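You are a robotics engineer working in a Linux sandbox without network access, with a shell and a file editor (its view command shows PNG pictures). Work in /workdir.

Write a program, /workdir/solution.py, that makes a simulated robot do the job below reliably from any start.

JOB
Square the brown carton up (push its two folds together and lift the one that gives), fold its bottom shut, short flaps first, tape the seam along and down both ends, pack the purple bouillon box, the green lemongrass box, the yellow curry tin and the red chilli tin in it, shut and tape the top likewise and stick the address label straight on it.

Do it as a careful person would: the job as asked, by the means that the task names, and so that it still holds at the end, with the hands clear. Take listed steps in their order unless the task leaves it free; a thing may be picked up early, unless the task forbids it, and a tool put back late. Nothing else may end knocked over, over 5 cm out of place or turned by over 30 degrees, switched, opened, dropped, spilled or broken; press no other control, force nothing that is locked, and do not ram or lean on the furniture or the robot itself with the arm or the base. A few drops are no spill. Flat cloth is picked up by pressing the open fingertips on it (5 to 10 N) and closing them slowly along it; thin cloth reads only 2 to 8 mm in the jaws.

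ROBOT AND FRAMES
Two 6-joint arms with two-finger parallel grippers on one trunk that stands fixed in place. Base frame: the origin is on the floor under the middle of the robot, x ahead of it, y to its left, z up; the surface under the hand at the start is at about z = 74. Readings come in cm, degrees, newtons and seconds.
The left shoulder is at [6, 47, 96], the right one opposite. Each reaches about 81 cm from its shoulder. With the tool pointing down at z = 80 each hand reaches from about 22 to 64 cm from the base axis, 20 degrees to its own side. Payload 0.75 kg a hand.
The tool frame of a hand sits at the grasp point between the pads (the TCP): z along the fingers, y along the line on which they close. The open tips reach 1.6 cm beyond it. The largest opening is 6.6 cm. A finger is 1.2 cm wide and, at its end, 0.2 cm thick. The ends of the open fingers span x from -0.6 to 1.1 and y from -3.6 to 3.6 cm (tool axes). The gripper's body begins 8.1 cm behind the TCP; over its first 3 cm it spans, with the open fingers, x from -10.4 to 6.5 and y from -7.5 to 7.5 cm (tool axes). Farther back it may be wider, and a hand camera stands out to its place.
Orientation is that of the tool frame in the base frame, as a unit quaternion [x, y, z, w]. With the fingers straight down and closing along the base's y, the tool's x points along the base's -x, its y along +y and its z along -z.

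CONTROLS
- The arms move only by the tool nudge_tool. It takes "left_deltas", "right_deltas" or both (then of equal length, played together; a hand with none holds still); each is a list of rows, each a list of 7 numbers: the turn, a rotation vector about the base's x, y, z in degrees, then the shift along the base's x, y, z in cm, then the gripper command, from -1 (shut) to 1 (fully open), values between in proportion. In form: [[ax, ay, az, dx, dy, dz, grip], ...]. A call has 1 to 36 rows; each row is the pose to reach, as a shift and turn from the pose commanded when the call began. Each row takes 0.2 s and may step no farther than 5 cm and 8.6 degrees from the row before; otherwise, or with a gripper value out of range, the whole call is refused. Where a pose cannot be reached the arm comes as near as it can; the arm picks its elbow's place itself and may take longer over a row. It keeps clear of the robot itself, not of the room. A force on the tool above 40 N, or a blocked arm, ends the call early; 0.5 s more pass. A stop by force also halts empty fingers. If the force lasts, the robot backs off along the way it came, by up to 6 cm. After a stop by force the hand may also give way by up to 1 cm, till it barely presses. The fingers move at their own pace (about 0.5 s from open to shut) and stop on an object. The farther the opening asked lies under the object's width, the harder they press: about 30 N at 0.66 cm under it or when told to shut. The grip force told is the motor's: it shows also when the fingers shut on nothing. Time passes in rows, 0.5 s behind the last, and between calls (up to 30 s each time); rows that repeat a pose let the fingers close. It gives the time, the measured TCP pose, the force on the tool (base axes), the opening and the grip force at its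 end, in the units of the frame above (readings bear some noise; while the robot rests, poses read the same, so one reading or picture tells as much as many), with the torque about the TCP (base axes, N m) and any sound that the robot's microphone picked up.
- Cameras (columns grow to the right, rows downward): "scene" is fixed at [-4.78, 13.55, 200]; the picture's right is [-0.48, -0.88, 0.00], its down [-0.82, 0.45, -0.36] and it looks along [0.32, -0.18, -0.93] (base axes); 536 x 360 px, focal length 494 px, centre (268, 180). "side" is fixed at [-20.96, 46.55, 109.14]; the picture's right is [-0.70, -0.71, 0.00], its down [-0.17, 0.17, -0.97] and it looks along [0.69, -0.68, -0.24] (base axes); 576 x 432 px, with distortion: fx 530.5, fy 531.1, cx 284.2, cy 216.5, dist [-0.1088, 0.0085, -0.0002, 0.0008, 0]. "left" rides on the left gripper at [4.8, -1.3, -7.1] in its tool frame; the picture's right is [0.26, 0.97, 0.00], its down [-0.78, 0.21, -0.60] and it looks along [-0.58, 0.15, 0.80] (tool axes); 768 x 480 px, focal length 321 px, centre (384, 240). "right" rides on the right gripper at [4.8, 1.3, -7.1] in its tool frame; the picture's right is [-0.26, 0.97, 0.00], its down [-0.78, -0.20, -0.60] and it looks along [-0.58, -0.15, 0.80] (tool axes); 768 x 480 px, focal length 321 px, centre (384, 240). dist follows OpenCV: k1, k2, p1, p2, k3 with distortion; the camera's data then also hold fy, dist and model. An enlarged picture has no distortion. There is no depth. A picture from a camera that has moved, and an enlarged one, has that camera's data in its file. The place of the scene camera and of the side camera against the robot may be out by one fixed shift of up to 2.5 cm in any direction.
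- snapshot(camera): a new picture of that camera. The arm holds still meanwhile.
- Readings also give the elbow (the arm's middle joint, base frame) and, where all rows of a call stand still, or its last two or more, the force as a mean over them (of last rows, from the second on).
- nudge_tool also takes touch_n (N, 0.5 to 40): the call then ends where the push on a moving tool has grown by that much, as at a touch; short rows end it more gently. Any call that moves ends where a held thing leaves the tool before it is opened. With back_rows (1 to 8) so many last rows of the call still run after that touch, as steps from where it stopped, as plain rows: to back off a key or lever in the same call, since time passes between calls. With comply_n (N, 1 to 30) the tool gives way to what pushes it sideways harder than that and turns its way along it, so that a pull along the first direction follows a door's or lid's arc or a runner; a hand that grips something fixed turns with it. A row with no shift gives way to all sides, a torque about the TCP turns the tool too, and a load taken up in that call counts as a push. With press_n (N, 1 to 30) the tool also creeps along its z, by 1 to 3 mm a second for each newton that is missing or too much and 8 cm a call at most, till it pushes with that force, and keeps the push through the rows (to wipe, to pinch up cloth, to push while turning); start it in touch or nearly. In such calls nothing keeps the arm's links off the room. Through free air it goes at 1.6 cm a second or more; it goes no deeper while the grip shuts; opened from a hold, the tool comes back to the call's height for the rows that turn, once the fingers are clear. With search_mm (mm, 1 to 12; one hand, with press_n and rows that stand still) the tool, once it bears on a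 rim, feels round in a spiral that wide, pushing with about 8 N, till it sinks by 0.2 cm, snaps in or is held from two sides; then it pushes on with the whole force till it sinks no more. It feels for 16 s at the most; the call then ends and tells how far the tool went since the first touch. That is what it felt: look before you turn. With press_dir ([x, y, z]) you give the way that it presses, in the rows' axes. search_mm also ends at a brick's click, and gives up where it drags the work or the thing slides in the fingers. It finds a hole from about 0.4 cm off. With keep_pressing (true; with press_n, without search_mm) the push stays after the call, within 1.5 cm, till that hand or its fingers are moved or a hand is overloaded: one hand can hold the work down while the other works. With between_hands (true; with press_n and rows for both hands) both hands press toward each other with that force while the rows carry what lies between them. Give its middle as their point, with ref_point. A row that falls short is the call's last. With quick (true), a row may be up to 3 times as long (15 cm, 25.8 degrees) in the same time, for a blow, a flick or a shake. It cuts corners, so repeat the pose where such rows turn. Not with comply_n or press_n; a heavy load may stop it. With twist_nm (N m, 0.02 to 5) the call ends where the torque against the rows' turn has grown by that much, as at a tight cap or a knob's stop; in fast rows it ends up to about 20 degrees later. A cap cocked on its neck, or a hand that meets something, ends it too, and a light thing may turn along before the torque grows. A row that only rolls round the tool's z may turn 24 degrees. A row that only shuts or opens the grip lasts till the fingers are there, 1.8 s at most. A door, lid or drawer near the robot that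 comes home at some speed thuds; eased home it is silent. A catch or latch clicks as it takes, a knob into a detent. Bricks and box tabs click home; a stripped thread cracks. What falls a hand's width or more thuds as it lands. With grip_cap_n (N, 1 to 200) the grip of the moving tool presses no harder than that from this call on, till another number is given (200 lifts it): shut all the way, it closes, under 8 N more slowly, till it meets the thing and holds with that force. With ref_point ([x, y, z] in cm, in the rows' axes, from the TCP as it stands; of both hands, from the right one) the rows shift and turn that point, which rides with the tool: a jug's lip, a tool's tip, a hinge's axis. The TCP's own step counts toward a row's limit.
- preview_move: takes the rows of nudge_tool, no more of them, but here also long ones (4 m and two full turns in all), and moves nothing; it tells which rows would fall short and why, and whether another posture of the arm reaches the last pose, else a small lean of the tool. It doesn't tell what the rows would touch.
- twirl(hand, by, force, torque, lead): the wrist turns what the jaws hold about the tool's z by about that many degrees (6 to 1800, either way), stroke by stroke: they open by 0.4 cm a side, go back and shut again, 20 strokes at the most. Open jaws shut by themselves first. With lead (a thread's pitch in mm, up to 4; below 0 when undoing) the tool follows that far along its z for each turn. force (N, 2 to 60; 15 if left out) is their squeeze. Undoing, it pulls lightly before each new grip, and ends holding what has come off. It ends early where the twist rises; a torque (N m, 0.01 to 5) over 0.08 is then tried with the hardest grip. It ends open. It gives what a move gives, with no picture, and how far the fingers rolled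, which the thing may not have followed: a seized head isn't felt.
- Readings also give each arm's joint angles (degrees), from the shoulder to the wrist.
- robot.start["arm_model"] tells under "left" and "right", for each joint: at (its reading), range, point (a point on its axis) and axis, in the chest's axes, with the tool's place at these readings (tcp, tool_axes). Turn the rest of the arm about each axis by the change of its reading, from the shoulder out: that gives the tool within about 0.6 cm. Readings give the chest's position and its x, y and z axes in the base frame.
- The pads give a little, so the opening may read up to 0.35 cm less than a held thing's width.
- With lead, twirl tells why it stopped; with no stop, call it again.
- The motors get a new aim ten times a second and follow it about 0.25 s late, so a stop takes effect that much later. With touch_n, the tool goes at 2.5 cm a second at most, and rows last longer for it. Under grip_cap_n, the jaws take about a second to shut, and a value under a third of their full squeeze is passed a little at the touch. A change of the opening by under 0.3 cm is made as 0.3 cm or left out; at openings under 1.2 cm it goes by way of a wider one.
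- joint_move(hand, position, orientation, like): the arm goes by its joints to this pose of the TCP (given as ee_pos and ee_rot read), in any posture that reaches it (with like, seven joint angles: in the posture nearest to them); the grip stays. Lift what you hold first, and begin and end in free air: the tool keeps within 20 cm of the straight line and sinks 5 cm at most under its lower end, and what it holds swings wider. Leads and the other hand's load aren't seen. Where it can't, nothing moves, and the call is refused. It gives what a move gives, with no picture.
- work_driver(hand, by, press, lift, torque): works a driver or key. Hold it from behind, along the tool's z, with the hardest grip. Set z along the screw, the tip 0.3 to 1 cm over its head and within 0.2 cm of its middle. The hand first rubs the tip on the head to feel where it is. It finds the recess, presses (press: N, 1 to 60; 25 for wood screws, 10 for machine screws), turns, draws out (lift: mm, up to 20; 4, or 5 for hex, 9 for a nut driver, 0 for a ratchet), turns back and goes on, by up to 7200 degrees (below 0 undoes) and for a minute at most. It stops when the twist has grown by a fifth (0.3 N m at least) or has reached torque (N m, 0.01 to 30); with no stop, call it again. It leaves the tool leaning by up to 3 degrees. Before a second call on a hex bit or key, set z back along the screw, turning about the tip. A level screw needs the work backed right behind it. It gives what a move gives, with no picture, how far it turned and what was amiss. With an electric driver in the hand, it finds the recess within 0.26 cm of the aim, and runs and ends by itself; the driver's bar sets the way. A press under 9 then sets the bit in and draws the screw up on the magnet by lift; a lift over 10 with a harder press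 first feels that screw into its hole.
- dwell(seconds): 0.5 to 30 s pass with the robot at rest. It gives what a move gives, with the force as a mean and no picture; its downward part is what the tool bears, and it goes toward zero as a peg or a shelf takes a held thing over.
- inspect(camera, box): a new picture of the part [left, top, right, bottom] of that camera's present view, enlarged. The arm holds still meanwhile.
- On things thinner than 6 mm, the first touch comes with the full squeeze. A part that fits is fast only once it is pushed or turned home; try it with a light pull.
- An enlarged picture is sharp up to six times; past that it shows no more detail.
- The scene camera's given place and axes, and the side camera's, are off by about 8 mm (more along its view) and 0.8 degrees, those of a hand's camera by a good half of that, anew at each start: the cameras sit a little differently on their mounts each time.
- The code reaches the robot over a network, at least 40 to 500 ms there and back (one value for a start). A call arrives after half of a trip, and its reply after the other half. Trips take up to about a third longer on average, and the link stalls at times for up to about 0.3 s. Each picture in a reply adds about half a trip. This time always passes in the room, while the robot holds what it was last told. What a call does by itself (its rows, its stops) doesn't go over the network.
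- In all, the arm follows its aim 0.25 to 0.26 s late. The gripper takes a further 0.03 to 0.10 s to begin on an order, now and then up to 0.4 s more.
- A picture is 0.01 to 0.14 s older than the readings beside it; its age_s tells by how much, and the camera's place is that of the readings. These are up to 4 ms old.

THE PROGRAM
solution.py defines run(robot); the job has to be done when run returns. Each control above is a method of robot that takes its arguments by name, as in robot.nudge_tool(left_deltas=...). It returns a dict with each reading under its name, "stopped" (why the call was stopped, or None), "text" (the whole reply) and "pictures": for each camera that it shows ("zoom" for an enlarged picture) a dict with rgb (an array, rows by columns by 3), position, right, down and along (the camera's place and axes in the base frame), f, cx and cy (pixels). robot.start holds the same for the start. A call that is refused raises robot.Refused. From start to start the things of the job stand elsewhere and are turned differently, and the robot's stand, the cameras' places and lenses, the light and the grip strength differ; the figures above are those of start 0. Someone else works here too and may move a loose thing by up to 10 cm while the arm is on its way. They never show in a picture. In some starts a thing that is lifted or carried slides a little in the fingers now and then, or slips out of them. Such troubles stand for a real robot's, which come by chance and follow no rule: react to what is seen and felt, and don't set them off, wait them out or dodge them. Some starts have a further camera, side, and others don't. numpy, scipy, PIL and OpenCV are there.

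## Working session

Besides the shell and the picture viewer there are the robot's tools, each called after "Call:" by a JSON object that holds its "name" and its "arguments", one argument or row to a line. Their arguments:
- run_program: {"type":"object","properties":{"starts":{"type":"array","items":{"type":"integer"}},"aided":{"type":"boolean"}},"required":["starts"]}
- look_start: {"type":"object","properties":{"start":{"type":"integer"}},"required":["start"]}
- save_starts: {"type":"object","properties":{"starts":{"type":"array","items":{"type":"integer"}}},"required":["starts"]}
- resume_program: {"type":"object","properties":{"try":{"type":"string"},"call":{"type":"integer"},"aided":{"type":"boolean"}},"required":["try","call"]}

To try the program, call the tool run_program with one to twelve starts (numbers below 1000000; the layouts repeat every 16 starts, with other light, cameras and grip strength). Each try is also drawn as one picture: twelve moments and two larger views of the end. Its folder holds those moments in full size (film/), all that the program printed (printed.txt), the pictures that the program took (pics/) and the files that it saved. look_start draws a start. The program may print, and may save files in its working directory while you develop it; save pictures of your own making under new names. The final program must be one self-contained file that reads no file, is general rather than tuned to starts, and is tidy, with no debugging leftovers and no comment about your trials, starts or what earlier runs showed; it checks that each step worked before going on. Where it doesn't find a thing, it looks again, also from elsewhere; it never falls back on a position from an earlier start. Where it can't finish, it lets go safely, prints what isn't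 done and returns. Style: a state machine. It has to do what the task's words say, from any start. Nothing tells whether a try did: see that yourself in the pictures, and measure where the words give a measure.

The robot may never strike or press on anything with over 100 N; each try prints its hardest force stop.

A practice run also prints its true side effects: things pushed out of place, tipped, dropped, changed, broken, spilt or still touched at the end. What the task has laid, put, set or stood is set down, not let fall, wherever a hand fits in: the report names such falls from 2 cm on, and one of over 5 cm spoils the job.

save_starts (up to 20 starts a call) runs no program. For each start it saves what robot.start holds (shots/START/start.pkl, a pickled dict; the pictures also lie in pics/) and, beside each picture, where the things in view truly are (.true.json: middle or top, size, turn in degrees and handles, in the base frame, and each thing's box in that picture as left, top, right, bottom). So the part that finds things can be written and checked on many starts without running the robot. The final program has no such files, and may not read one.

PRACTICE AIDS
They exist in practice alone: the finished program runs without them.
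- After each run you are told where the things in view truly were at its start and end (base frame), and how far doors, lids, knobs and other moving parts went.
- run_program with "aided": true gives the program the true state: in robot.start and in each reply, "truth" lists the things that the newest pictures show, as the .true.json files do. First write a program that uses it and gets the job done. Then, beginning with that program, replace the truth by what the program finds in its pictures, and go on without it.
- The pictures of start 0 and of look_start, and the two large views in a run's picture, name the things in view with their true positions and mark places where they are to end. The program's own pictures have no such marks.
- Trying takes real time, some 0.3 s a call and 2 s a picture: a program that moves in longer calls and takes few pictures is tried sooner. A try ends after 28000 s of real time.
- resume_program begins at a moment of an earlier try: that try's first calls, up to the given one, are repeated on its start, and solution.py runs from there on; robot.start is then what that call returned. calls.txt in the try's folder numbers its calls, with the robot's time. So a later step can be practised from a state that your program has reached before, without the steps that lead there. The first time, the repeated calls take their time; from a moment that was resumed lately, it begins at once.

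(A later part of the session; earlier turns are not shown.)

View /workdir/tmp/m.png

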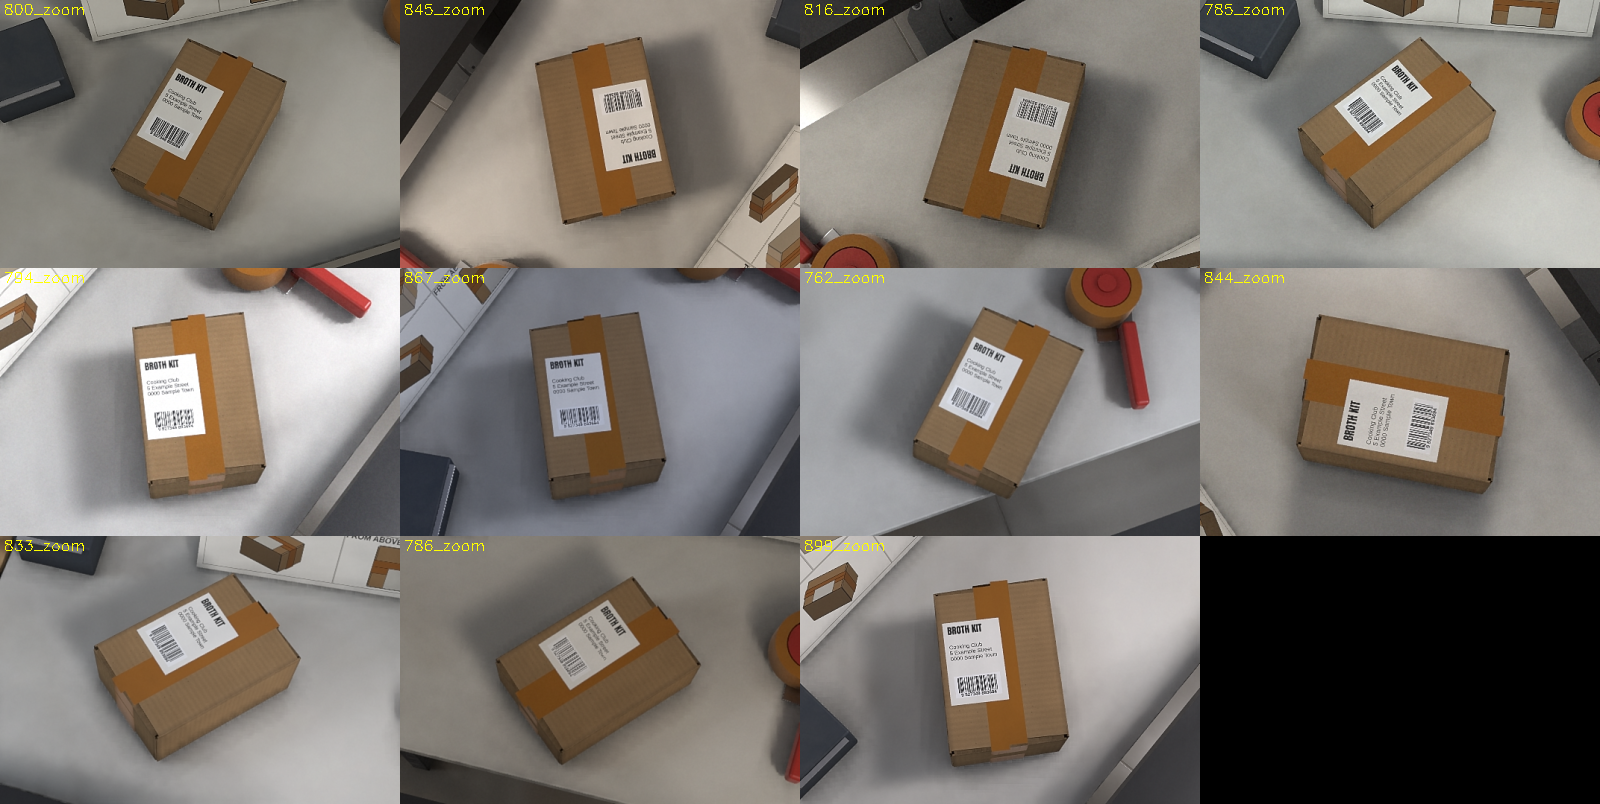

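```bash
cd /workdir; cat src/p5_bench.py
```

```text
# ----------------------------------------------------------------- the bench

LEEWAY = 0.35


class Bench:
    """What is known of the table: finds the things and moves the goods about."""

    def __init__(self, robot):
        self.hands = Hands(robot)
        self.eyes = Eyes(self.hands)
        self.left, self.right = self.hands.arms
        self.goods, self.flat, self.gun, self.label = new_things()
        self.packed, self.failed, self.doubted, self.box = [], [], [], None
        self.edge, self.border, self.work = None, None, None
        self.put_back, self.leeway = None, LEEWAY

    @property
    def loose(self):
        return [good for good in self.goods if good not in self.packed]

    def note(self, thing):
        self.hands.obstacles[thing.name] = thing.blocks()

    def park(self, *arms):
        for arm in arms:
            if np.abs(arm.reading - PARKED).max() > 5:
                arm.travel(PARKED + arm.offset)

    def peek(self, arm, target, sides):
        """A hand camera's picture of a point, from one of the offsets in sides."""
        poses = [arm.look_pose(target + side, target, heading(a) + Z / 5) for side in sides for a in range(0, 360, 30)]
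        poses = [T for T in poses if self.hands.allows(arm, [T], room=3)]
        if not poses:
            raise Trouble('no place to look from')
        arm.goto([arm.choose(poses, lambda T: [T])])
        return self.eyes.hand(arm)

    def look_over(self, spot, arms, close=False):
        """The nearest hand's picture of a spot on the table: a wide one, or a close one from as straight above as the hand gets."""
        target = V(*spot[:2], TABLE)
        arm = min(arms, key=lambda arm: norm(arm.shoulder - target))
        back = (arm.shoulder - target) * (1, 1, 0)
        height, shorts = (27, V(0, 3) + max(0, norm(back) - 60)) if close else (38, (10, 18, 26))
        arm.grip(OPEN, hold=0)
        view = self.peek(arm, target, [unit(back) * d + Z * height for d in shorts])
        self.park(arm)
        return view

    def views(self, region, arms):
        """Pictures of a region: from the scene camera, again with the free arms out of its way, then from their cameras."""
        yield self.eyes.scene()
        self.park(*arms)
        yield self.eyes.scene()
        x0, x1, y0, y1 = region
        for u, v in ((0.4, 0.35), (0.5, 0.55), (0.35, 0.8), (0.6, 0.2), (0.7, 0.8)):
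            yield self.look_over((x0 + u * (x1 - x0), y0 + v * (y1 - y0)), arms)

    def confirm(self, thing, view, place):
        """Measure a thing that a picture suggests at a place."""
        if place is None:
            return False
        close = view if view.arm else self.eyes.scene(at(thing.posed(place), thing.solids))
        if thing.fit([close], place, 1.0):
            self.note(thing)
            return True
        return False

    def locate(self, things, arms):
        """Find things. One that no picture shows clearly, being half hidden or in shade, is sought again from close above
        its last place and the places that the pictures suggest."""
        hints = {thing: [thing.place] for thing in things}
        for view in self.views(np.array([thing.region for thing in things]).mean(0), arms):
            for thing, places in list(hints.items()):
                places.append(thing.seek(view))
                if self.confirm(thing, view, places[-1]):
                    del hints[thing]
            if not hints:
                return
        for thing, places in hints.items():
            views = (self.look_over(place, arms, close=True) for place in places if place is not None)
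            if not any(self.confirm(thing, view, thing.seek(view)) for view in views):
                raise Trouble(f'did not find the {thing.name}')

    def sight(self, thing, arm):
        """A last look with the hand that is about to take a thing. A box that was shifted along its length still matches
        at its sides, so more of its rim must be found; less will do where a thing was doubted and then found again."""
        doubts = sum(norm(spot - thing.place[:2]) < 1 for spot in self.doubted)
        more = 0.13 * ((thing in self.goods and not thing.round) - min(doubts, 2))
        views, how = [self.eyes.hand(arm)], (thing.place, 0.6, 10, more)
        if not (thing.fit(views, *how) or thing.fit(views + [self.eyes.scene(thing.points)], *how)):
            self.doubted.append(thing.place[:2])
            raise Trouble(f'the {thing.name} is not where it was')
        self.note(thing)

    def see_box(self, *arms, needed=True):
        """Fit the carton to the scene camera's picture and to those of the given hands; gives the pictures."""
        views = [self.eyes.scene(self.box.points)] + [self.eyes.hand(arm) for arm in arms]
        found = self.box.fit(views, 0.68 if needed else 0.58)
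        if needed and not (found or self.box.fit([self.eyes.scene()] + views, 0.52, wide=True)):
            raise Trouble('the carton does not look as it should')
        self.note(self.box)
        return views

    # Moving the goods

    def grasps(self, good, arm, place, kinds, blocks=None):
        """The grasps (tool poses in the thing's frame) by which an arm can take a good at a place, but none that has failed twice."""
        for kind in kinds:
            for side in good.sides(20):
                K = good.grasp(side, *kind)
                T = on_table(*place) @ K
                if sum(a is arm and (gap(T, F) < (1.5, 30)).all() for a, F in self.failed) < 2 and self.can_hold(good, arm, T, blocks):
                    yield K

    def can_hold(self, good, arm, T, blocks=None):
        return self.hands.allows(arm, [shifted(T, Z * 6), T], blocks or self.hands.blocks([good.name]), good.width + 1.7, self.leeway)

    def packing_grasps(self, good, place, blocks=None):
        return self.grasps(good, self.right, place, [(30, 0), (18, 0)] if good.round else [(8, 0.7), (0, 2), (14, 0)], blocks)

    def moving_grasps(self, good, arm, place, blocks=None):
        kinds = [(15, 0), (30, 0), (-15, 0), (-28, 0)] if good.round else [(0, 0), (15, 0), (0, 2), (28, 1), (-15, 0), (0, 0, 14), (0, 0, -14)]
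        if self.leeway < LEEWAY:
            kinds += [(37, 0), (42, 0), (48, 0)] if good.round else [(40, 1)] + [(lean, 0, roll) for roll in (14, -14, 18, -18) for lean in (5, 20)]
        return self.grasps(good, arm, place, kinds, blocks)

    def packable(self, good, place, blocks=None):
        return next(self.packing_grasps(good, place, blocks), None) is not None

    def later_blocks(self):
        """What will stand on the table, apart from the goods, while the carton is packed."""
        box = self.box
        if not (box and box.upright):
            box = Box(self.work + Y, 90, True)
            box.flaps[[FRONT, BACK]] = -28
        return box.blocks() + self.gun.blocks() + self.label.blocks()

    def gettable(self, good, place):
        blocks = self.later_blocks()
        return self.packable(good, place, blocks) or next(self.moving_grasps(good, self.left, place, blocks), None) is not None

    def free_places(self, good, keep_clear):
        """Places on the table with room for a good, the nearest first."""
        blocks, places = self.hands.blocks([good.name]), []
        for x in np.arange(self.edge + 2.5, 60, 1.5):
            for y in np.arange(-30, 22, 1.5):
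                for yaw in [0] if good.round else range(0, 180, 15):
                    foot = at(on_table(x, y, yaw), good.hull[good.hull[:, 2] == 0] + Z)
                    if foot[:, 0].min() > self.edge - 0.5 and foot[:, 0].max() < 62 and foot[:, 1].max() < self.border:
                        hull = np.vstack([foot, foot + Z * (good.height - 1)])
                        room = min(distance(blocks, foot).min(), distance(keep_clear, hull).min() + 1.0)
                        if room > 1.5:
                            places.append((norm(good.place[:2] - (x, y)) - 2.5 * min(room, 4), x, y, yaw))
        return [V(*place[1:]) for place in sorted(places)]

    def plan_move(self, good, keep_clear, suits):
        """Arm, grasp and goal for moving a good to a place that suits, or None."""
        grasps = [(arm, K) for arm in self.hands.arms for K in self.moving_grasps(good, arm, good.place)]
        places = self.free_places(good, keep_clear) if grasps else []
        for spare, place in [(spare, place) for spare in (0.7, 0.2) for place in places]:
            if all(suits(place + spare * d) for d in (Y, X, -Y, -X, 0)):
                for arm, K in grasps:
                    for yaw in sorted(good.sides(40), key=lambda yaw: abs(wrap(place[2] + yaw - good.place[2]))):
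                        if self.can_hold(good, arm, on_table(*place + (0, 0, yaw)) @ K):
                            return arm, K, place + (0, 0, yaw)
        return None

    def take(self, good, arm, K):
        other = self.left if arm is self.right else self.right
        self.park(other)
        arm.grip(min(OPEN, good.width + 1.7), hold=0)
        arm.goto([shifted(good.pose @ K, Z * 6), good.pose @ K])
        arm.move(shifted(good.pose @ K, Z * 4.5))
        self.sight(good, arm)
        T = good.pose @ K
        arm.move(shifted(T, Z * 4))
        arm.settle(shifted(T, Z * 4))
        self.failed.append((arm, T))
        for z in (1.3, 0):
            lag = arm.lag[2]
            arm.shift(Z * (T[2, 3] + z - arm.pose[2, 3]), cm=1.0, loaded=True)
            if arm.lag[2] < min(lag, 0) - 0.75 and arm.pose[2, 3] - T[2, 3] > 1:
                raise Trouble(f'the hand has met something over the {good.name}')
        arm.grip(0, hold=3, grip_cap_n=22 if good.round else 12)
        if abs(arm.width - good.width) > 0.8:
            raise Trouble(f'missed the {good.name}')
        K = inv(good.pose) @ arm.pose
        arm.held, origin = at(inv(K), good.hull), good.place
        self.put_back = lambda: self.set_down(good, arm, K, origin)
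        del self.hands.obstacles[good.name]
        arm.shift(Z * 6, cm=2, carrying=True)
        self.failed.clear()

    def check_grip(self, good, arm):
        if abs(arm.width - good.width) > 0.8:
            self.put_back = None
            raise Trouble(f'lost the {good.name}')

    def release(self, good, arm):
        self.put_back, arm.held = None, np.zeros((0, 3))
        arm.grip(min(OPEN, good.width + 0.8), grip_cap_n=200)

    def set_down(self, good, arm, K, place):
        self.check_grip(good, arm)
        T = on_table(*place) @ K
        arm.goto([shifted(T, Z * 6), T])
        self.check_grip(good, arm)
        arm.move([shifted(T, Z * 1.5), shifted(T, Z * 0.7), T], cm=1.5, loaded=True, carrying=True)
        self.release(good, arm)
        good.place = place
        self.note(good)
        arm.shift(Z * 7, loaded=True)

    def move_good(self, good, arm, K, place):
        self.take(good, arm, K)
        self.set_down(good, arm, K, place)
        self.park(arm)

    def move_aside(self, good, keep_clear):
        """Take a good out of the way, to a place from which it can be packed later."""
        later = self.later_blocks() + self.hands.blocks([good.name, 'carton'])
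        plan = good is self.loose[0] and self.plan_move(good, keep_clear, lambda place: self.packable(good, place, later))
        plan = plan or self.plan_move(good, keep_clear, lambda place: self.gettable(good, place))
        if plan:
            self.move_good(good, *plan)
        return bool(plan)

    def bring_in_reach(self, good):
        """Move a good to where the right hand can take it, or else one that blocks this: aside, or first into that hand's reach.
        Failing that, slide the carton away from it."""
        keep_clear = self.box.blocks()
        hand_over = lambda good: self.plan_move(good, keep_clear, lambda place: self.packable(good, place))
        for blockers in (group for n in range(4) for group in combinations(self.loose[1:], n)):
            for other in blockers:
                del self.hands.obstacles[other.name]
            plan = hand_over(good)
            for other in blockers:
                self.note(other)
            if not plan:
                continue
            if not blockers:
                return self.move_good(good, *plan)
            wanted = [block(on_table(*place), (-7.5, 7.5), (-6, 6), (0, 5)) for place in (plan[2], good.place)]
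            if any(self.move_aside(other, keep_clear + wanted) for other in blockers):
                return None
            for other in blockers:
                plan = not self.packable(other, other.place) and hand_over(other)
                if plan:
                    return self.move_good(other, *plan)
        goal = self.box_place_away_from(good)
        if norm(goal[:2] - self.box.state[:2]) > 2.5:
            return self.slide_box(goal)
        self.no_plan(f'no way to get at the {good.name}')

    def box_place_away_from(self, good):
        others, now = self.hands.blocks(['carton']), self.box.state[:3]
        foot = lambda place: at(on_table(*place), grid((-11.5, 11.5), (-8, 8), (1, 1), (9, 7, 1)))
        way = lambda place: np.vstack([foot(now + (place - now) * t) for t in (0.5, 1)])
        places = [self.work + (x, y, a) for x in range(-4, 7, 2) for y in range(-10, 1, 2) for a in (-20, -10, 0, 10)]
        free = [place for place in places if foot(place)[:, 0].min() > self.edge - 1 and distance(others, way(place)).min() > 1]
        return max([now] + free, key=lambda place: min(distance(good.blocks(), foot(place)).min(), 10) - norm(place - now) / 20)

    def no_plan(self, why):
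        """Give up for now; the next attempt makes do with less room round the hand and with awkward grasps."""
        self.leeway = max(0.0, self.leeway - 0.2)
        raise Trouble(why)
```

```bash
cd /workdir; grep -n 'def \|^class ' src/p6_job.py; cat tmp/m183b.py; cat lib.py
```

```text
11:class Job(Bench):
18:    def __init__(self, robot):
23:    def run(self, state='survey'):
41:    def let_go(self):
43:        def clear(arm):
51:        def attempt(step, *args):
65:    def survey(self):
77:    def calibrate(self):
101:    def take_stock(self):
113:    def scoop_pose(T, v, z):
117:    def raising(T, table, *stages):
122:    def scoop_path(self, T):
125:    def holding_down(self, T, blocks):
135:    def sweep(self, place):
143:    def in_the_way(self, blocks):
146:    def scoop_place(self):
180:    def make_room(self):
210:    def stand_up(self):
257:    def square(self):
266:        def post(angle, off=0.0):
294:    def pinch_flap(self, arm, k, x, leans, goal=None, angles=()):
311:    def slide_box(self, goal):
322:    def carry_box(self, goal):
326:        def path(arm, lean, camera):
343:    def centre_box(self):
349:    def short_flaps(self):
415:    def long_flaps(self):
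421:        def front(a, off=0.1):
425:        def back(p, roll, width):
466:    def check_shut(self):
474:    def gun_lift(self, home):
487:    def fetch_gun(self):
494:        def worth(how):
512:    def hang_gun(self):
532:    def with_gun(self, x, z, lean, push=0.0):
538:    def lean_in_reach(self, x, z):
542:    def see_gun(self, swivels=(0, -3, 3)):
555:    def roll(self, *waypoints, borne=False, cm=0.6, deg=3):
562:    def hear(self, sound, otherwise):
566:    def dab(self, x, z, lean, push):
575:    def stick(self, x, levels, lean, pushes):
598:    def land(self, x):
608:    def tape(self):
652:    def gun_bed(self):
656:    def lay_gun(self):
675:    def return_gun(self):
681:    def find_gun(self):
702:    def rescue_gun(self, gun):
708:        def approach(roll, x, twist, lean, camera):
713:        def path(flip, hold, short, skew, round_about):
726:        def free(way, *parts):
752:        def lower():
763:    def drag_gun(self, gun, toward):
787:    def check_tape(self):
806:    def hold_shut(self):
822:    def turn_over(self):
827:        def clasp(arm, middle, line, roll, pitch, press):
833:        def legs(way):
852:    def open_top(self):
876:    def packing_path(self, good, K, facing, roll):
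887:    def pack(self):
902:        def worth(how):
928:    def floor_for(self, good):
931:    def find_inside(self, good, arm, glance=False):
950:    def clear_of_box(self, path):
965:    def stick_label(self):
1003:    def check_label(self):
1015:def run(robot):
from lib import *
job=load_job('runs/165_start183/job_207.2_make_room.pkl')
place,needed=job.scoop_place()
needed += [block(on_table(*job.work), (-15, 15), (-15, 15), (0, 18), 15)]
job.move_good=lambda g,arm,K,p: print(g.name,g.place,arm.side,p,[round(distance([b],at(on_table(*p),g.hull)).min(),1) for b in needed[-3:]])
print(job.move_aside(job.goods[2],needed))
job=load_job(glob.glob('runs/165_start185/job_86*_pack.pkl')[0])
g=job.loose[0]
job.move_good=lambda g,arm,K,p: print(g.name,g.place,arm.side,p,K[:3,2],K[:3,1])
job.slide_box=lambda goal: print('slide',goal)
for pl in (V(23.8,13.3,106),V(22,12.6,105),V(22,5,90),V(22.5,18,80)):
  job.leeway=LEEWAY
  for k in range(3):
    g.place=pl; job.note(g)
    try: job.bring_in_reach(g); break
    except Trouble as e: print(e)
"""exec the parts into one namespace: from lib import *"""
import glob,os,sys,pickle,json,time
for _f in sorted(glob.glob('/workdir/src/p*.py')): exec(compile(open(_f).read(),_f,'exec'),globals())
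np.set_printoptions(precision=2,suppress=True,linewidth=170)
def load_pic(path):
    p=json.load(open(path.replace('.png','.json'))); p={k:(np.array(v,float) if isinstance(v,list) else v) for k,v in p.items()}
    p['rgb']=cv2.imread(path)[...,::-1].copy(); return p
def drawn(view,solids,colour=None):
    im=np.ascontiguousarray(view.rgb[...,::-1]); S=view.local(np.array(solids))
    for uv,W in view.outlines(S).values(): cv2.polylines(im,[np.round(uv*8).astype(np.int32)],True,(255,200,0),1,cv2.LINE_AA,3)
    r=colour and view.rim(S)
    if r:
        st=np.maximum(r[4],.9); f,g,h=find_edges(view.tint(colour),view.hidden(colour),r[2],r[3]*st[:,None],5); hit=g&(np.abs(f*st/r[4])<2.5)
        for p,a,b in zip(r[2],hit,h):
            if a or not b: cv2.circle(im,tuple(np.round(p).astype(int).tolist()),2,(0,255,0) if a else (0,0,255),-1)
    return im
class _R:
    start={}; Refused=KeyError
def load_job(path):
    class U(pickle.Unpickler):
        def persistent_load(s,p): return _R if p=='robot' else globals()[p]
    h=open(path,'rb'); pickle.load(h); return U(h).load()
```

```bash
cd /workdir; cat src/p4_things.py
```

```text
# -------------------------------------------------------------------- things

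BOARD, FLAP = 0.35, 7.55
FRONT, RIGHT, BACK, LEFT = range(4)
HALVES = 11, 7.5, 11, 7.5
CUBE = grid((0, 1), (0, 1), (0, 1))
ROLLER, HANDLE = V(14.15, -5.05, 0), V(-4.8, -1.8, 0)
GUN_LEVEL = 2.9


def carton_solids(square, upper, lower):
    """Walls and flaps in the front wall's frame: x along it, y from the upper flaps to the lower ones, z inward.
    square is the angle between the walls; a flap's angle is 0 when open and 90 when shut."""
    across, corner, out = V(cosd(square), 0, sind(square)), V(-11, 0, BOARD / 2), []
    for k, (d, length) in enumerate(((X, 22), (across, 15), (-X, 22), (-across, 15))):
        outward, half = V(d[2], 0, -d[0]), (5.1, 4.72)[k % 2]
        out.append(corner - Y * half + CUBE @ np.array([d * length, Y * 2 * half, outward * BOARD]))
        for end, a in ((-Y, upper[k]), (Y, lower[k])):
            along, face = end * cosd(a) - outward * sind(a), outward * cosd(a) + end * sind(a)
            hinge = corner + end * half + (outward - face) * BOARD / 2 + d * BOARD
            out.append(hinge + CUBE @ np.array([d * (length - 2 * BOARD), along * FLAP, face * BOARD]))
        corner = corner + d * length
    return np.array(out)


def alike(*solids):
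    """The solids with equally many corners."""
    return np.array([np.resize(S, (max(map(len, solids)), 3)) for S in solids])


FLAT_CARTON = carton_solids(2, [0] * 4, [0] * 4) + Z * BOARD / 2
GUN_RED = alike(drum(3.7, 0.9, 3.7, (2.4, 2.6)), grid((-15.3, -2.4), (-2.85, -0.75), (-1.5, 1.5)))
RED_BESIDE_PLATE = GUN_RED.clip([[(-99, 2.2, -9)], [(-99, -9, -9)]], [[(99, 9, 9)], [(-3.8, 9, 9)]]) * (1, 1, -1)
GUN_TAPE = alike(drum(3.7, 0.9, 5.42, (-2.4, 2.4)), drum(*ROLLER[:2], 1.25, (-2.4, 2.4)))


class Thing:
    """Something rigid that lies on the table. place is its x, y and yaw, once it has been seen.
    extents are the blocks that it takes up; region and yaws tell where it is sought; least is the share of its rim that must show."""

    POINTS_ON_LAST = 0

    def __init__(self, name, colour, solids, extents, region, yaws, around=None, least=0.55):
        self.name, self.colour, self.solids, self.extents, self.least = name, colour, solids, extents, least
        self.region, self.yaws, self.around = region, yaws, around
        self.place, self.level, self.share = None, 0.0, 0.0

    def posed(self, place):
        return shifted(on_table(*place), Z * self.level)

    @property
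    def pose(self):
        return self.posed(self.place)

    @property
    def points(self):
        return at(self.pose, self.solids).reshape(-1, 3)

    def blocks(self, place=None):
        return [block(self.posed(self.place if place is None else place), *extent) for extent in self.extents]

    def fit(self, views, place, spread=0.8, reach=12, more=0.0):
        """Refine a place; tells whether the thing is there, with that much more of its rim than the least."""
        spread = spread, spread, 5 * spread if len(self.yaws) > 1 else 1e-3
        fit = Fit(views, self.colour, lambda x: at(self.posed(x), self.solids), place, spread, reach)
        found = fit.share > self.least + more and fit.count > 14 and fit.last >= self.POINTS_ON_LAST and np.trace(fit.cov[:2, :2]) < 0.06
        if found:
            self.place, self.share = fit.x, fit.share
        return found

    def match(self, view, region=None):
        """The best contrast in a picture, and its x, y and yaw."""
        top = TABLE + self.level + self.solids[0][:, 2].max() - 0.3
        return search(view, self.colour, self.solids, top, region or self.region, self.yaws, self.around)

    def seek(self, view, region=None):
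        """The likeliest place in a picture, or None."""
        score, *place = self.match(view, region)
        return V(*place) if score > 0.3 else None


class Gun(Thing):
    """The tape gun at rest. roll is its turn about its handle: 0 with its hub up, as it is picked up for use,
    180 with its plate up, and -90 when it stands on the tape and the end of the handle."""

    # The round hub matches at any yaw, so much of the handle must be seen.
    POINTS_ON_LAST = 30

    def __init__(self, roll, region, yaws):
        red, least, rise, level = {0: (GUN_RED, 0.55, 0, GUN_LEVEL), 180: (RED_BESIDE_PLATE, 0.4, 0, GUN_LEVEL),
                                   -90: (GUN_RED[1:], 0.57, 21.5, 4.9)}[roll]
        self.roll, self.standing, self.rest = roll, rise > 0, pose(turn(Y, -rise) @ turn(X, roll), Z * level)
        extents = ((-15.4, -2), (-3, -0.6), (-1.7, 1.7)), ((-1.8, 9.2), (-4.6, 6.4), (-3, 3.1), 5.5), ((-3, 15.4), (-6.3, -1), (-3, 2.6))
        super().__init__('tape gun', 'red', at(self.rest, red), extents, region, yaws, least=least)

    def blocks(self):
        return [block(self.pose @ self.rest, *extent) for extent in self.extents]

    def near(self, place, shifts, yaws):
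        """Places round one, turned about the middle of the first solid."""
        middle = pose(p=self.solids[0].mean(0) * (1, 1, 0))
        return [place_of(on_table(*place) @ middle @ pose(turn(Z, yaw), (x, y, 0)) @ inv(middle)) for x, y, yaw in product(shifts, shifts, yaws)]

    def fit(self, views, place, *how):
        return any(Thing.fit(self, views, start, *how) for start in self.near(place, [0], [0] if self.standing else (0, 6, -6)))

    def seek(self, view):
        """Of a standing gun only the sloping handle is sure to show red; the roll of tape tells which way round it is."""
        place = super().seek(view)
        if place is None or not self.standing:
            return place
        near = lambda yaw: self.near(place, range(-3, 4), range(yaw - 40, yaw + 41, 5))
        ways = [likeliest([view], 'red', lambda x: at(self.posed(x), self.solids), near(yaw)) for yaw in (0, 180)]
        return likeliest([view], 'tape', lambda x: at(self.posed(x) @ self.rest, GUN_TAPE), ways)


class LeaningGun(Gun):
    """A fallen gun that shows its hub, but leans on something; slant holds its pitch and roll."""

    def __init__(self, region, yaws):
        super().__init__(0, region, yaws)
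        self.roll, self.slant, self.hull = None, (0, 0), at(self.rest, np.vstack([GUN_RED[1], *GUN_TAPE]))

    def posed(self, place):
        x, y, yaw, pitch, roll = np.r_[place, self.slant][:5]
        T = pose(turn(Y, pitch) @ turn(X, roll))
        return on_table(x, y, yaw) @ shifted(T, Z * (self.hull[:, 2].min() - at(T, self.hull)[:, 2].min()))

    def fit(self, views, place, *how):
        if self.place is not None:
            return super().fit(views, place, *how)
        model = lambda x: at(self.posed(x), self.solids)
        seen, fits = model(place).mean((0, 1)), []
        ray = seen - views[0].camera[:3, 3]
        for yaw, *slant in product((-12, 0, 12), (-35, -18, 0, 15), range(-75, 76, 25)):
            start = np.r_[place + Z * yaw, slant]
            miss = seen - model(start).mean((0, 1))
            start[:2] += (miss - ray * miss[2] / ray[2])[:2]
            fits.append(Fit(views, self.colour, model, start, (1, 1, 6, 8, 10), 12))
        best = max(fits, key=lambda fit: fit.share * fit.count)
        if best.share > 0.72 and min(best.last, best.count - best.last) >= self.POINTS_ON_LAST:
            self.place, self.slant = best.x[:3], best.x[3:]
        return self.place is not None


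class Good(Thing):
    """One of the things to pack; row is its side of the carton."""

    def __init__(self, name, colour, size, row):
        length, self.width, self.height = size
        self.row, self.round, r = row, length == self.width, self.width / 2
        extent = (-length / 2, length / 2), (-r, r), (0, self.height)
        if self.round:
            solids = alike(drum(0, 0, r - 0.3, (self.height - 0.05, self.height)), drum(0, 0, r - 0.12, (0, self.height - 0.9)))
            self.hull = drum(0, 0, r, extent[2])
        else:
            solids, self.hull = alike(grid(*extent)), grid(*extent, 4)
        super().__init__(name, colour, solids, [extent + (r * self.round,)], (18, 68, -34, 36), [0] if self.round else range(0, 180, 6))

    def grasp(self, side, lean, off=0.0, roll=0.0):
        """Tool pose in the thing's frame; the hand leans toward the given side, where its camera is, and rolls across it."""
        return pose(turn(Z, side)) @ tip_pose(turn(X, roll) @ aim(tilt(-X, lean), X), V(off, roll / 70, self.height - 2.5 + abs(roll) / 25))

    def sides(self, step):
        return range(0, 360, step if self.round else 180)


def new_things():
    """The goods in the order of packing, the flat carton, the tape gun and the label on its feeder."""
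    goods = [Good('purple bouillon box', 'purple', (9.8, 5.0, 3.2), 1), Good('green lemongrass box', 'green', (11.0, 4.4, 3.4), -1),
             Good('yellow curry tin', 'yellow', (5.2, 5.2, 3.8), 1), Good('red chilli tin', 'red', (4.6, 4.6, 3.6), -1)]
    flat = Thing('carton', 'card', FLAT_CARTON, [((-11.4, 26.4), (-12.7, 12.7), (0, 1.4))], (22, 62, -36, 10), range(-150, -28, 4))
    gun = Gun(0, (26, 72, -68, -20), range(-80, 81, 4))
    paper, feeder = ((-5.7, 5.7), (-3.8, 3.8), (7.48, 7.52)), ((-3.4, 8.5), (-6, 6), (0, 7.5))
    overhang = (-6, 0), (-4.1, 4.1), (5.4, 7.8)
    label = Thing('address label', 'paper', alike(grid(*paper)), [overhang, feeder], (42, 70, -4, 32), range(-50, 51, 4), [grid(*feeder)])
    return goods, flat, gun, label


class Box:
    """The erected carton, which stands on its open flaps or, once upright, on its taped bottom.
    state holds its x, y and yaw, the angle between its walls and the angles of its upper and lower flaps.
    known names the upper flaps whose angle is certain: the short ones while untouched, and all once they are shut.
    Its frame lies on the table under its middle, with x along the seam to the right and y to the back."""

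    def __init__(self, place, square, upright):
        self.name, self.upright, self.level = 'carton', upright, 5.25 if upright else 12.6
        self.state = np.r_[place, square, [0] * 4, [90 * upright] * 4].astype(float)
        self.top, self.known = self.level + 5.1 + BOARD, {LEFT, RIGHT}

    @property
    def pose(self):
        return on_table(*self.state[:3])

    @property
    def flaps(self):
        return self.state[4:8]

    def solids(self, state):
        T = on_table(*state[:3]) @ pose(np.column_stack([X, -Z, Y]), Z * self.level - 7.5 * heading(state[3]) - Y * BOARD / 2)
        return at(T, carton_solids(state[3], state[4:8], state[8:]))

    @property
    def points(self):
        return self.solids(self.state).reshape(-1, 3)

    def blocks(self):
        """The space within the walls, up to the highest flap, and the upper flaps."""
        x = 11 + BOARD + 7.5 * abs(cosd(self.state[3]))
        return [block(self.pose, (-x, x), (-7.5 - BOARD, 7.5 + BOARD), (0, self.points[:, 2].max() - TABLE))] + [
            block(self.hinge(k) @ pose(turn(X, -self.flaps[k])), (-half, half), (-BOARD, 3 * (self.flaps[k] < 10)), (0, FLAP))
            for k, half in enumerate(HALVES)]

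    def room_inside(self, points):
        """Clearance from the inner faces of the upper flaps and, with a margin as the hand could land on their rim, of the walls."""
        walls = [block(self.hinge(k), (-half, half), (-9, 0), (-10, 0)) for k, half in enumerate(HALVES)]
        flaps = [block(self.hinge(k) @ pose(turn(X, -self.flaps[k])), (-half, half), (-9, 0), (0, FLAP)) for k, half in enumerate(HALVES)]
        return min(distance(walls, points).min() - 0.6, distance(flaps, points).min())

    def hinge(self, k):
        """Frame in the middle of an upper flap's crease: y inward, z up."""
        across = heading(self.state[3])
        middle, inward = ((-7.5 * across, Y), (11 * X, np.cross(Z, across)), (7.5 * across, -Y), (-11 * X, np.cross(across, Z)))[k]
        return self.pose @ pose(np.column_stack([np.cross(inward, Z), inward, Z]), middle + Z * (self.level + (5.1, 4.72)[k % 2]))

    def short_flap_angle(self, k, views):
        """The angle at which a short flap's free edge lies on the sharpest change from card to something else."""
        def contrast(view, card, a):
            edge = at(self.hinge(k), [on_flap(a, FLAP, -BOARD / 2, x) for x in range(-6, 7)])
            uv = view.pixel(edge)
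            d = unit(uv[-1] - uv[0])[::-1] * (1, -1) * 0.55 * view.f / view.local(edge)[:, 2:]
            d *= np.sign(d[6] @ (view.pixel(self.hinge(k)[:3, 3]) - uv[6]))
            free = ((uv > 20) & (uv < view.size - 20)).all(1) & (sample(view.dark, uv + d) + sample(view.dark, uv - d) < 1.2)
            if free.sum() < 4:
                return 0.05
            uv, d = uv[free], d[free]
            on_card = np.minimum(sample(card, uv + d), sample(card, uv + 2 * d)) > 0.4
            steps = [np.median((sample(x, uv + d) - sample(x, uv - d)) * on_card) for x in (np.log(view.light), view.chroma)]
            return np.abs(steps).sum() * on_card.mean() ** 2
        cards = [view.tint('card') * (view.chroma < 0.8) for view in views]
        return max(range(-10, 108, 3), key=lambda a: sum(np.sqrt(contrast(*x, a)) for x in zip(views, cards)) * (1.1 if a > 82 else 1))

    def fit(self, views, least, wide=False):
        """Refine the state by the carton's silhouette, of which at least that share must be found; wide looks far around and is more lenient."""
        state = self.state.copy()
        vary = lambda i, values: likeliest(views, 'card', self.solids, [state + np.eye(12)[i] * (x - state[i]) for x in values])
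        for span in (12, 6, 3) if wide else ():
            for i, scale in ((0, 1), (1, 1), (2, 5), (0, 1), (1, 1), (2, 5)):
                state = vary(i, state[i] + scale * np.linspace(-span, span, 13))
        free = np.array([k not in self.known for k in range(-4, 8)])
        spread = np.r_[1, 1, 4, 2.5, [6] * 4, [0.5 if self.upright else 5] * 4]
        fit = Fit(views, 'card', self.solids, state, np.where(free, spread, 0.01), 24, 4.0 if wide else 3.0)
        found = fit.share > least and fit.count > 50
        if found:
            self.state = fit.x
        return found


def on_flap(a, r, off=0.0, x=0.0):
    """In a hinge's frame: the point r from the crease and off above the outer face of a flap at the angle a."""
    return V(x, r * sind(a) - (BOARD + off) * cosd(a), r * cosd(a) + (BOARD + off) * sind(a))


def flap_pinch(a, camera, lean=0.0, r=5.3, x=0.0):
    """Tool pose round a flap, with the camera toward x (1) or -x (-1) and the hand leaning that way."""
    return tip_pose(turn(X, -a) @ aim(tilt(-camera * X, lean), camera * X), on_flap(a, r, -BOARD / 2, x))


def fingertip(p, camera, out, lean=0.0, width=OPEN):
    """Tool pose with the inner fingertip at p, the hand tilted out over the wall."""
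    R = aim(tilt(Y, out) * cosd(lean) - camera * X * sind(lean), camera * X)
    return tip_pose(R, p, np.sign(R[1, 1]) * (width / 2 + 0.1))


def give(a, most):
    """How far arm and carton yield while a flap is pushed through the angle a."""
    return Y * most * np.clip(a / 25, 0, 1) * max(0, cosd(a)) * (1 + a / 150)


def tuck(camera, first, out):
    """Rows of angle, tool pose and opening that push a short flap round and squeeze it to its wall."""
    rows = []
    for a in np.r_[np.arange(first, 90, 7.5), np.linspace(90, 161, 10)]:
        p = on_flap(a, np.interp(a, (35, 65, 90, 161), (5.6, 5.15, 5.3, 4.7)), 0.1, -1.5 * camera) + give(a, 1.0)
        t = np.interp(a, (0, 80, 161), (out, 22, 17))
        width = OPEN if a < 100 else min(OPEN, (p[1] + 0.3) / cosd(t))
        rows.append((a, fingertip(p, camera, t, np.interp(a, (50, 100), (0, 12)), width), width))
    return rows


def gun_pose(x, z, lean):
    """The hanging gun in the frame of the carton's top: its roller at x and z, its handle leaning to the left."""
    along = tilt(X, lean)
    R = np.column_stack([along, np.cross(-Y, along), -Y])
    return pose(R, V(x, 0, z) - R @ ROLLER)
```

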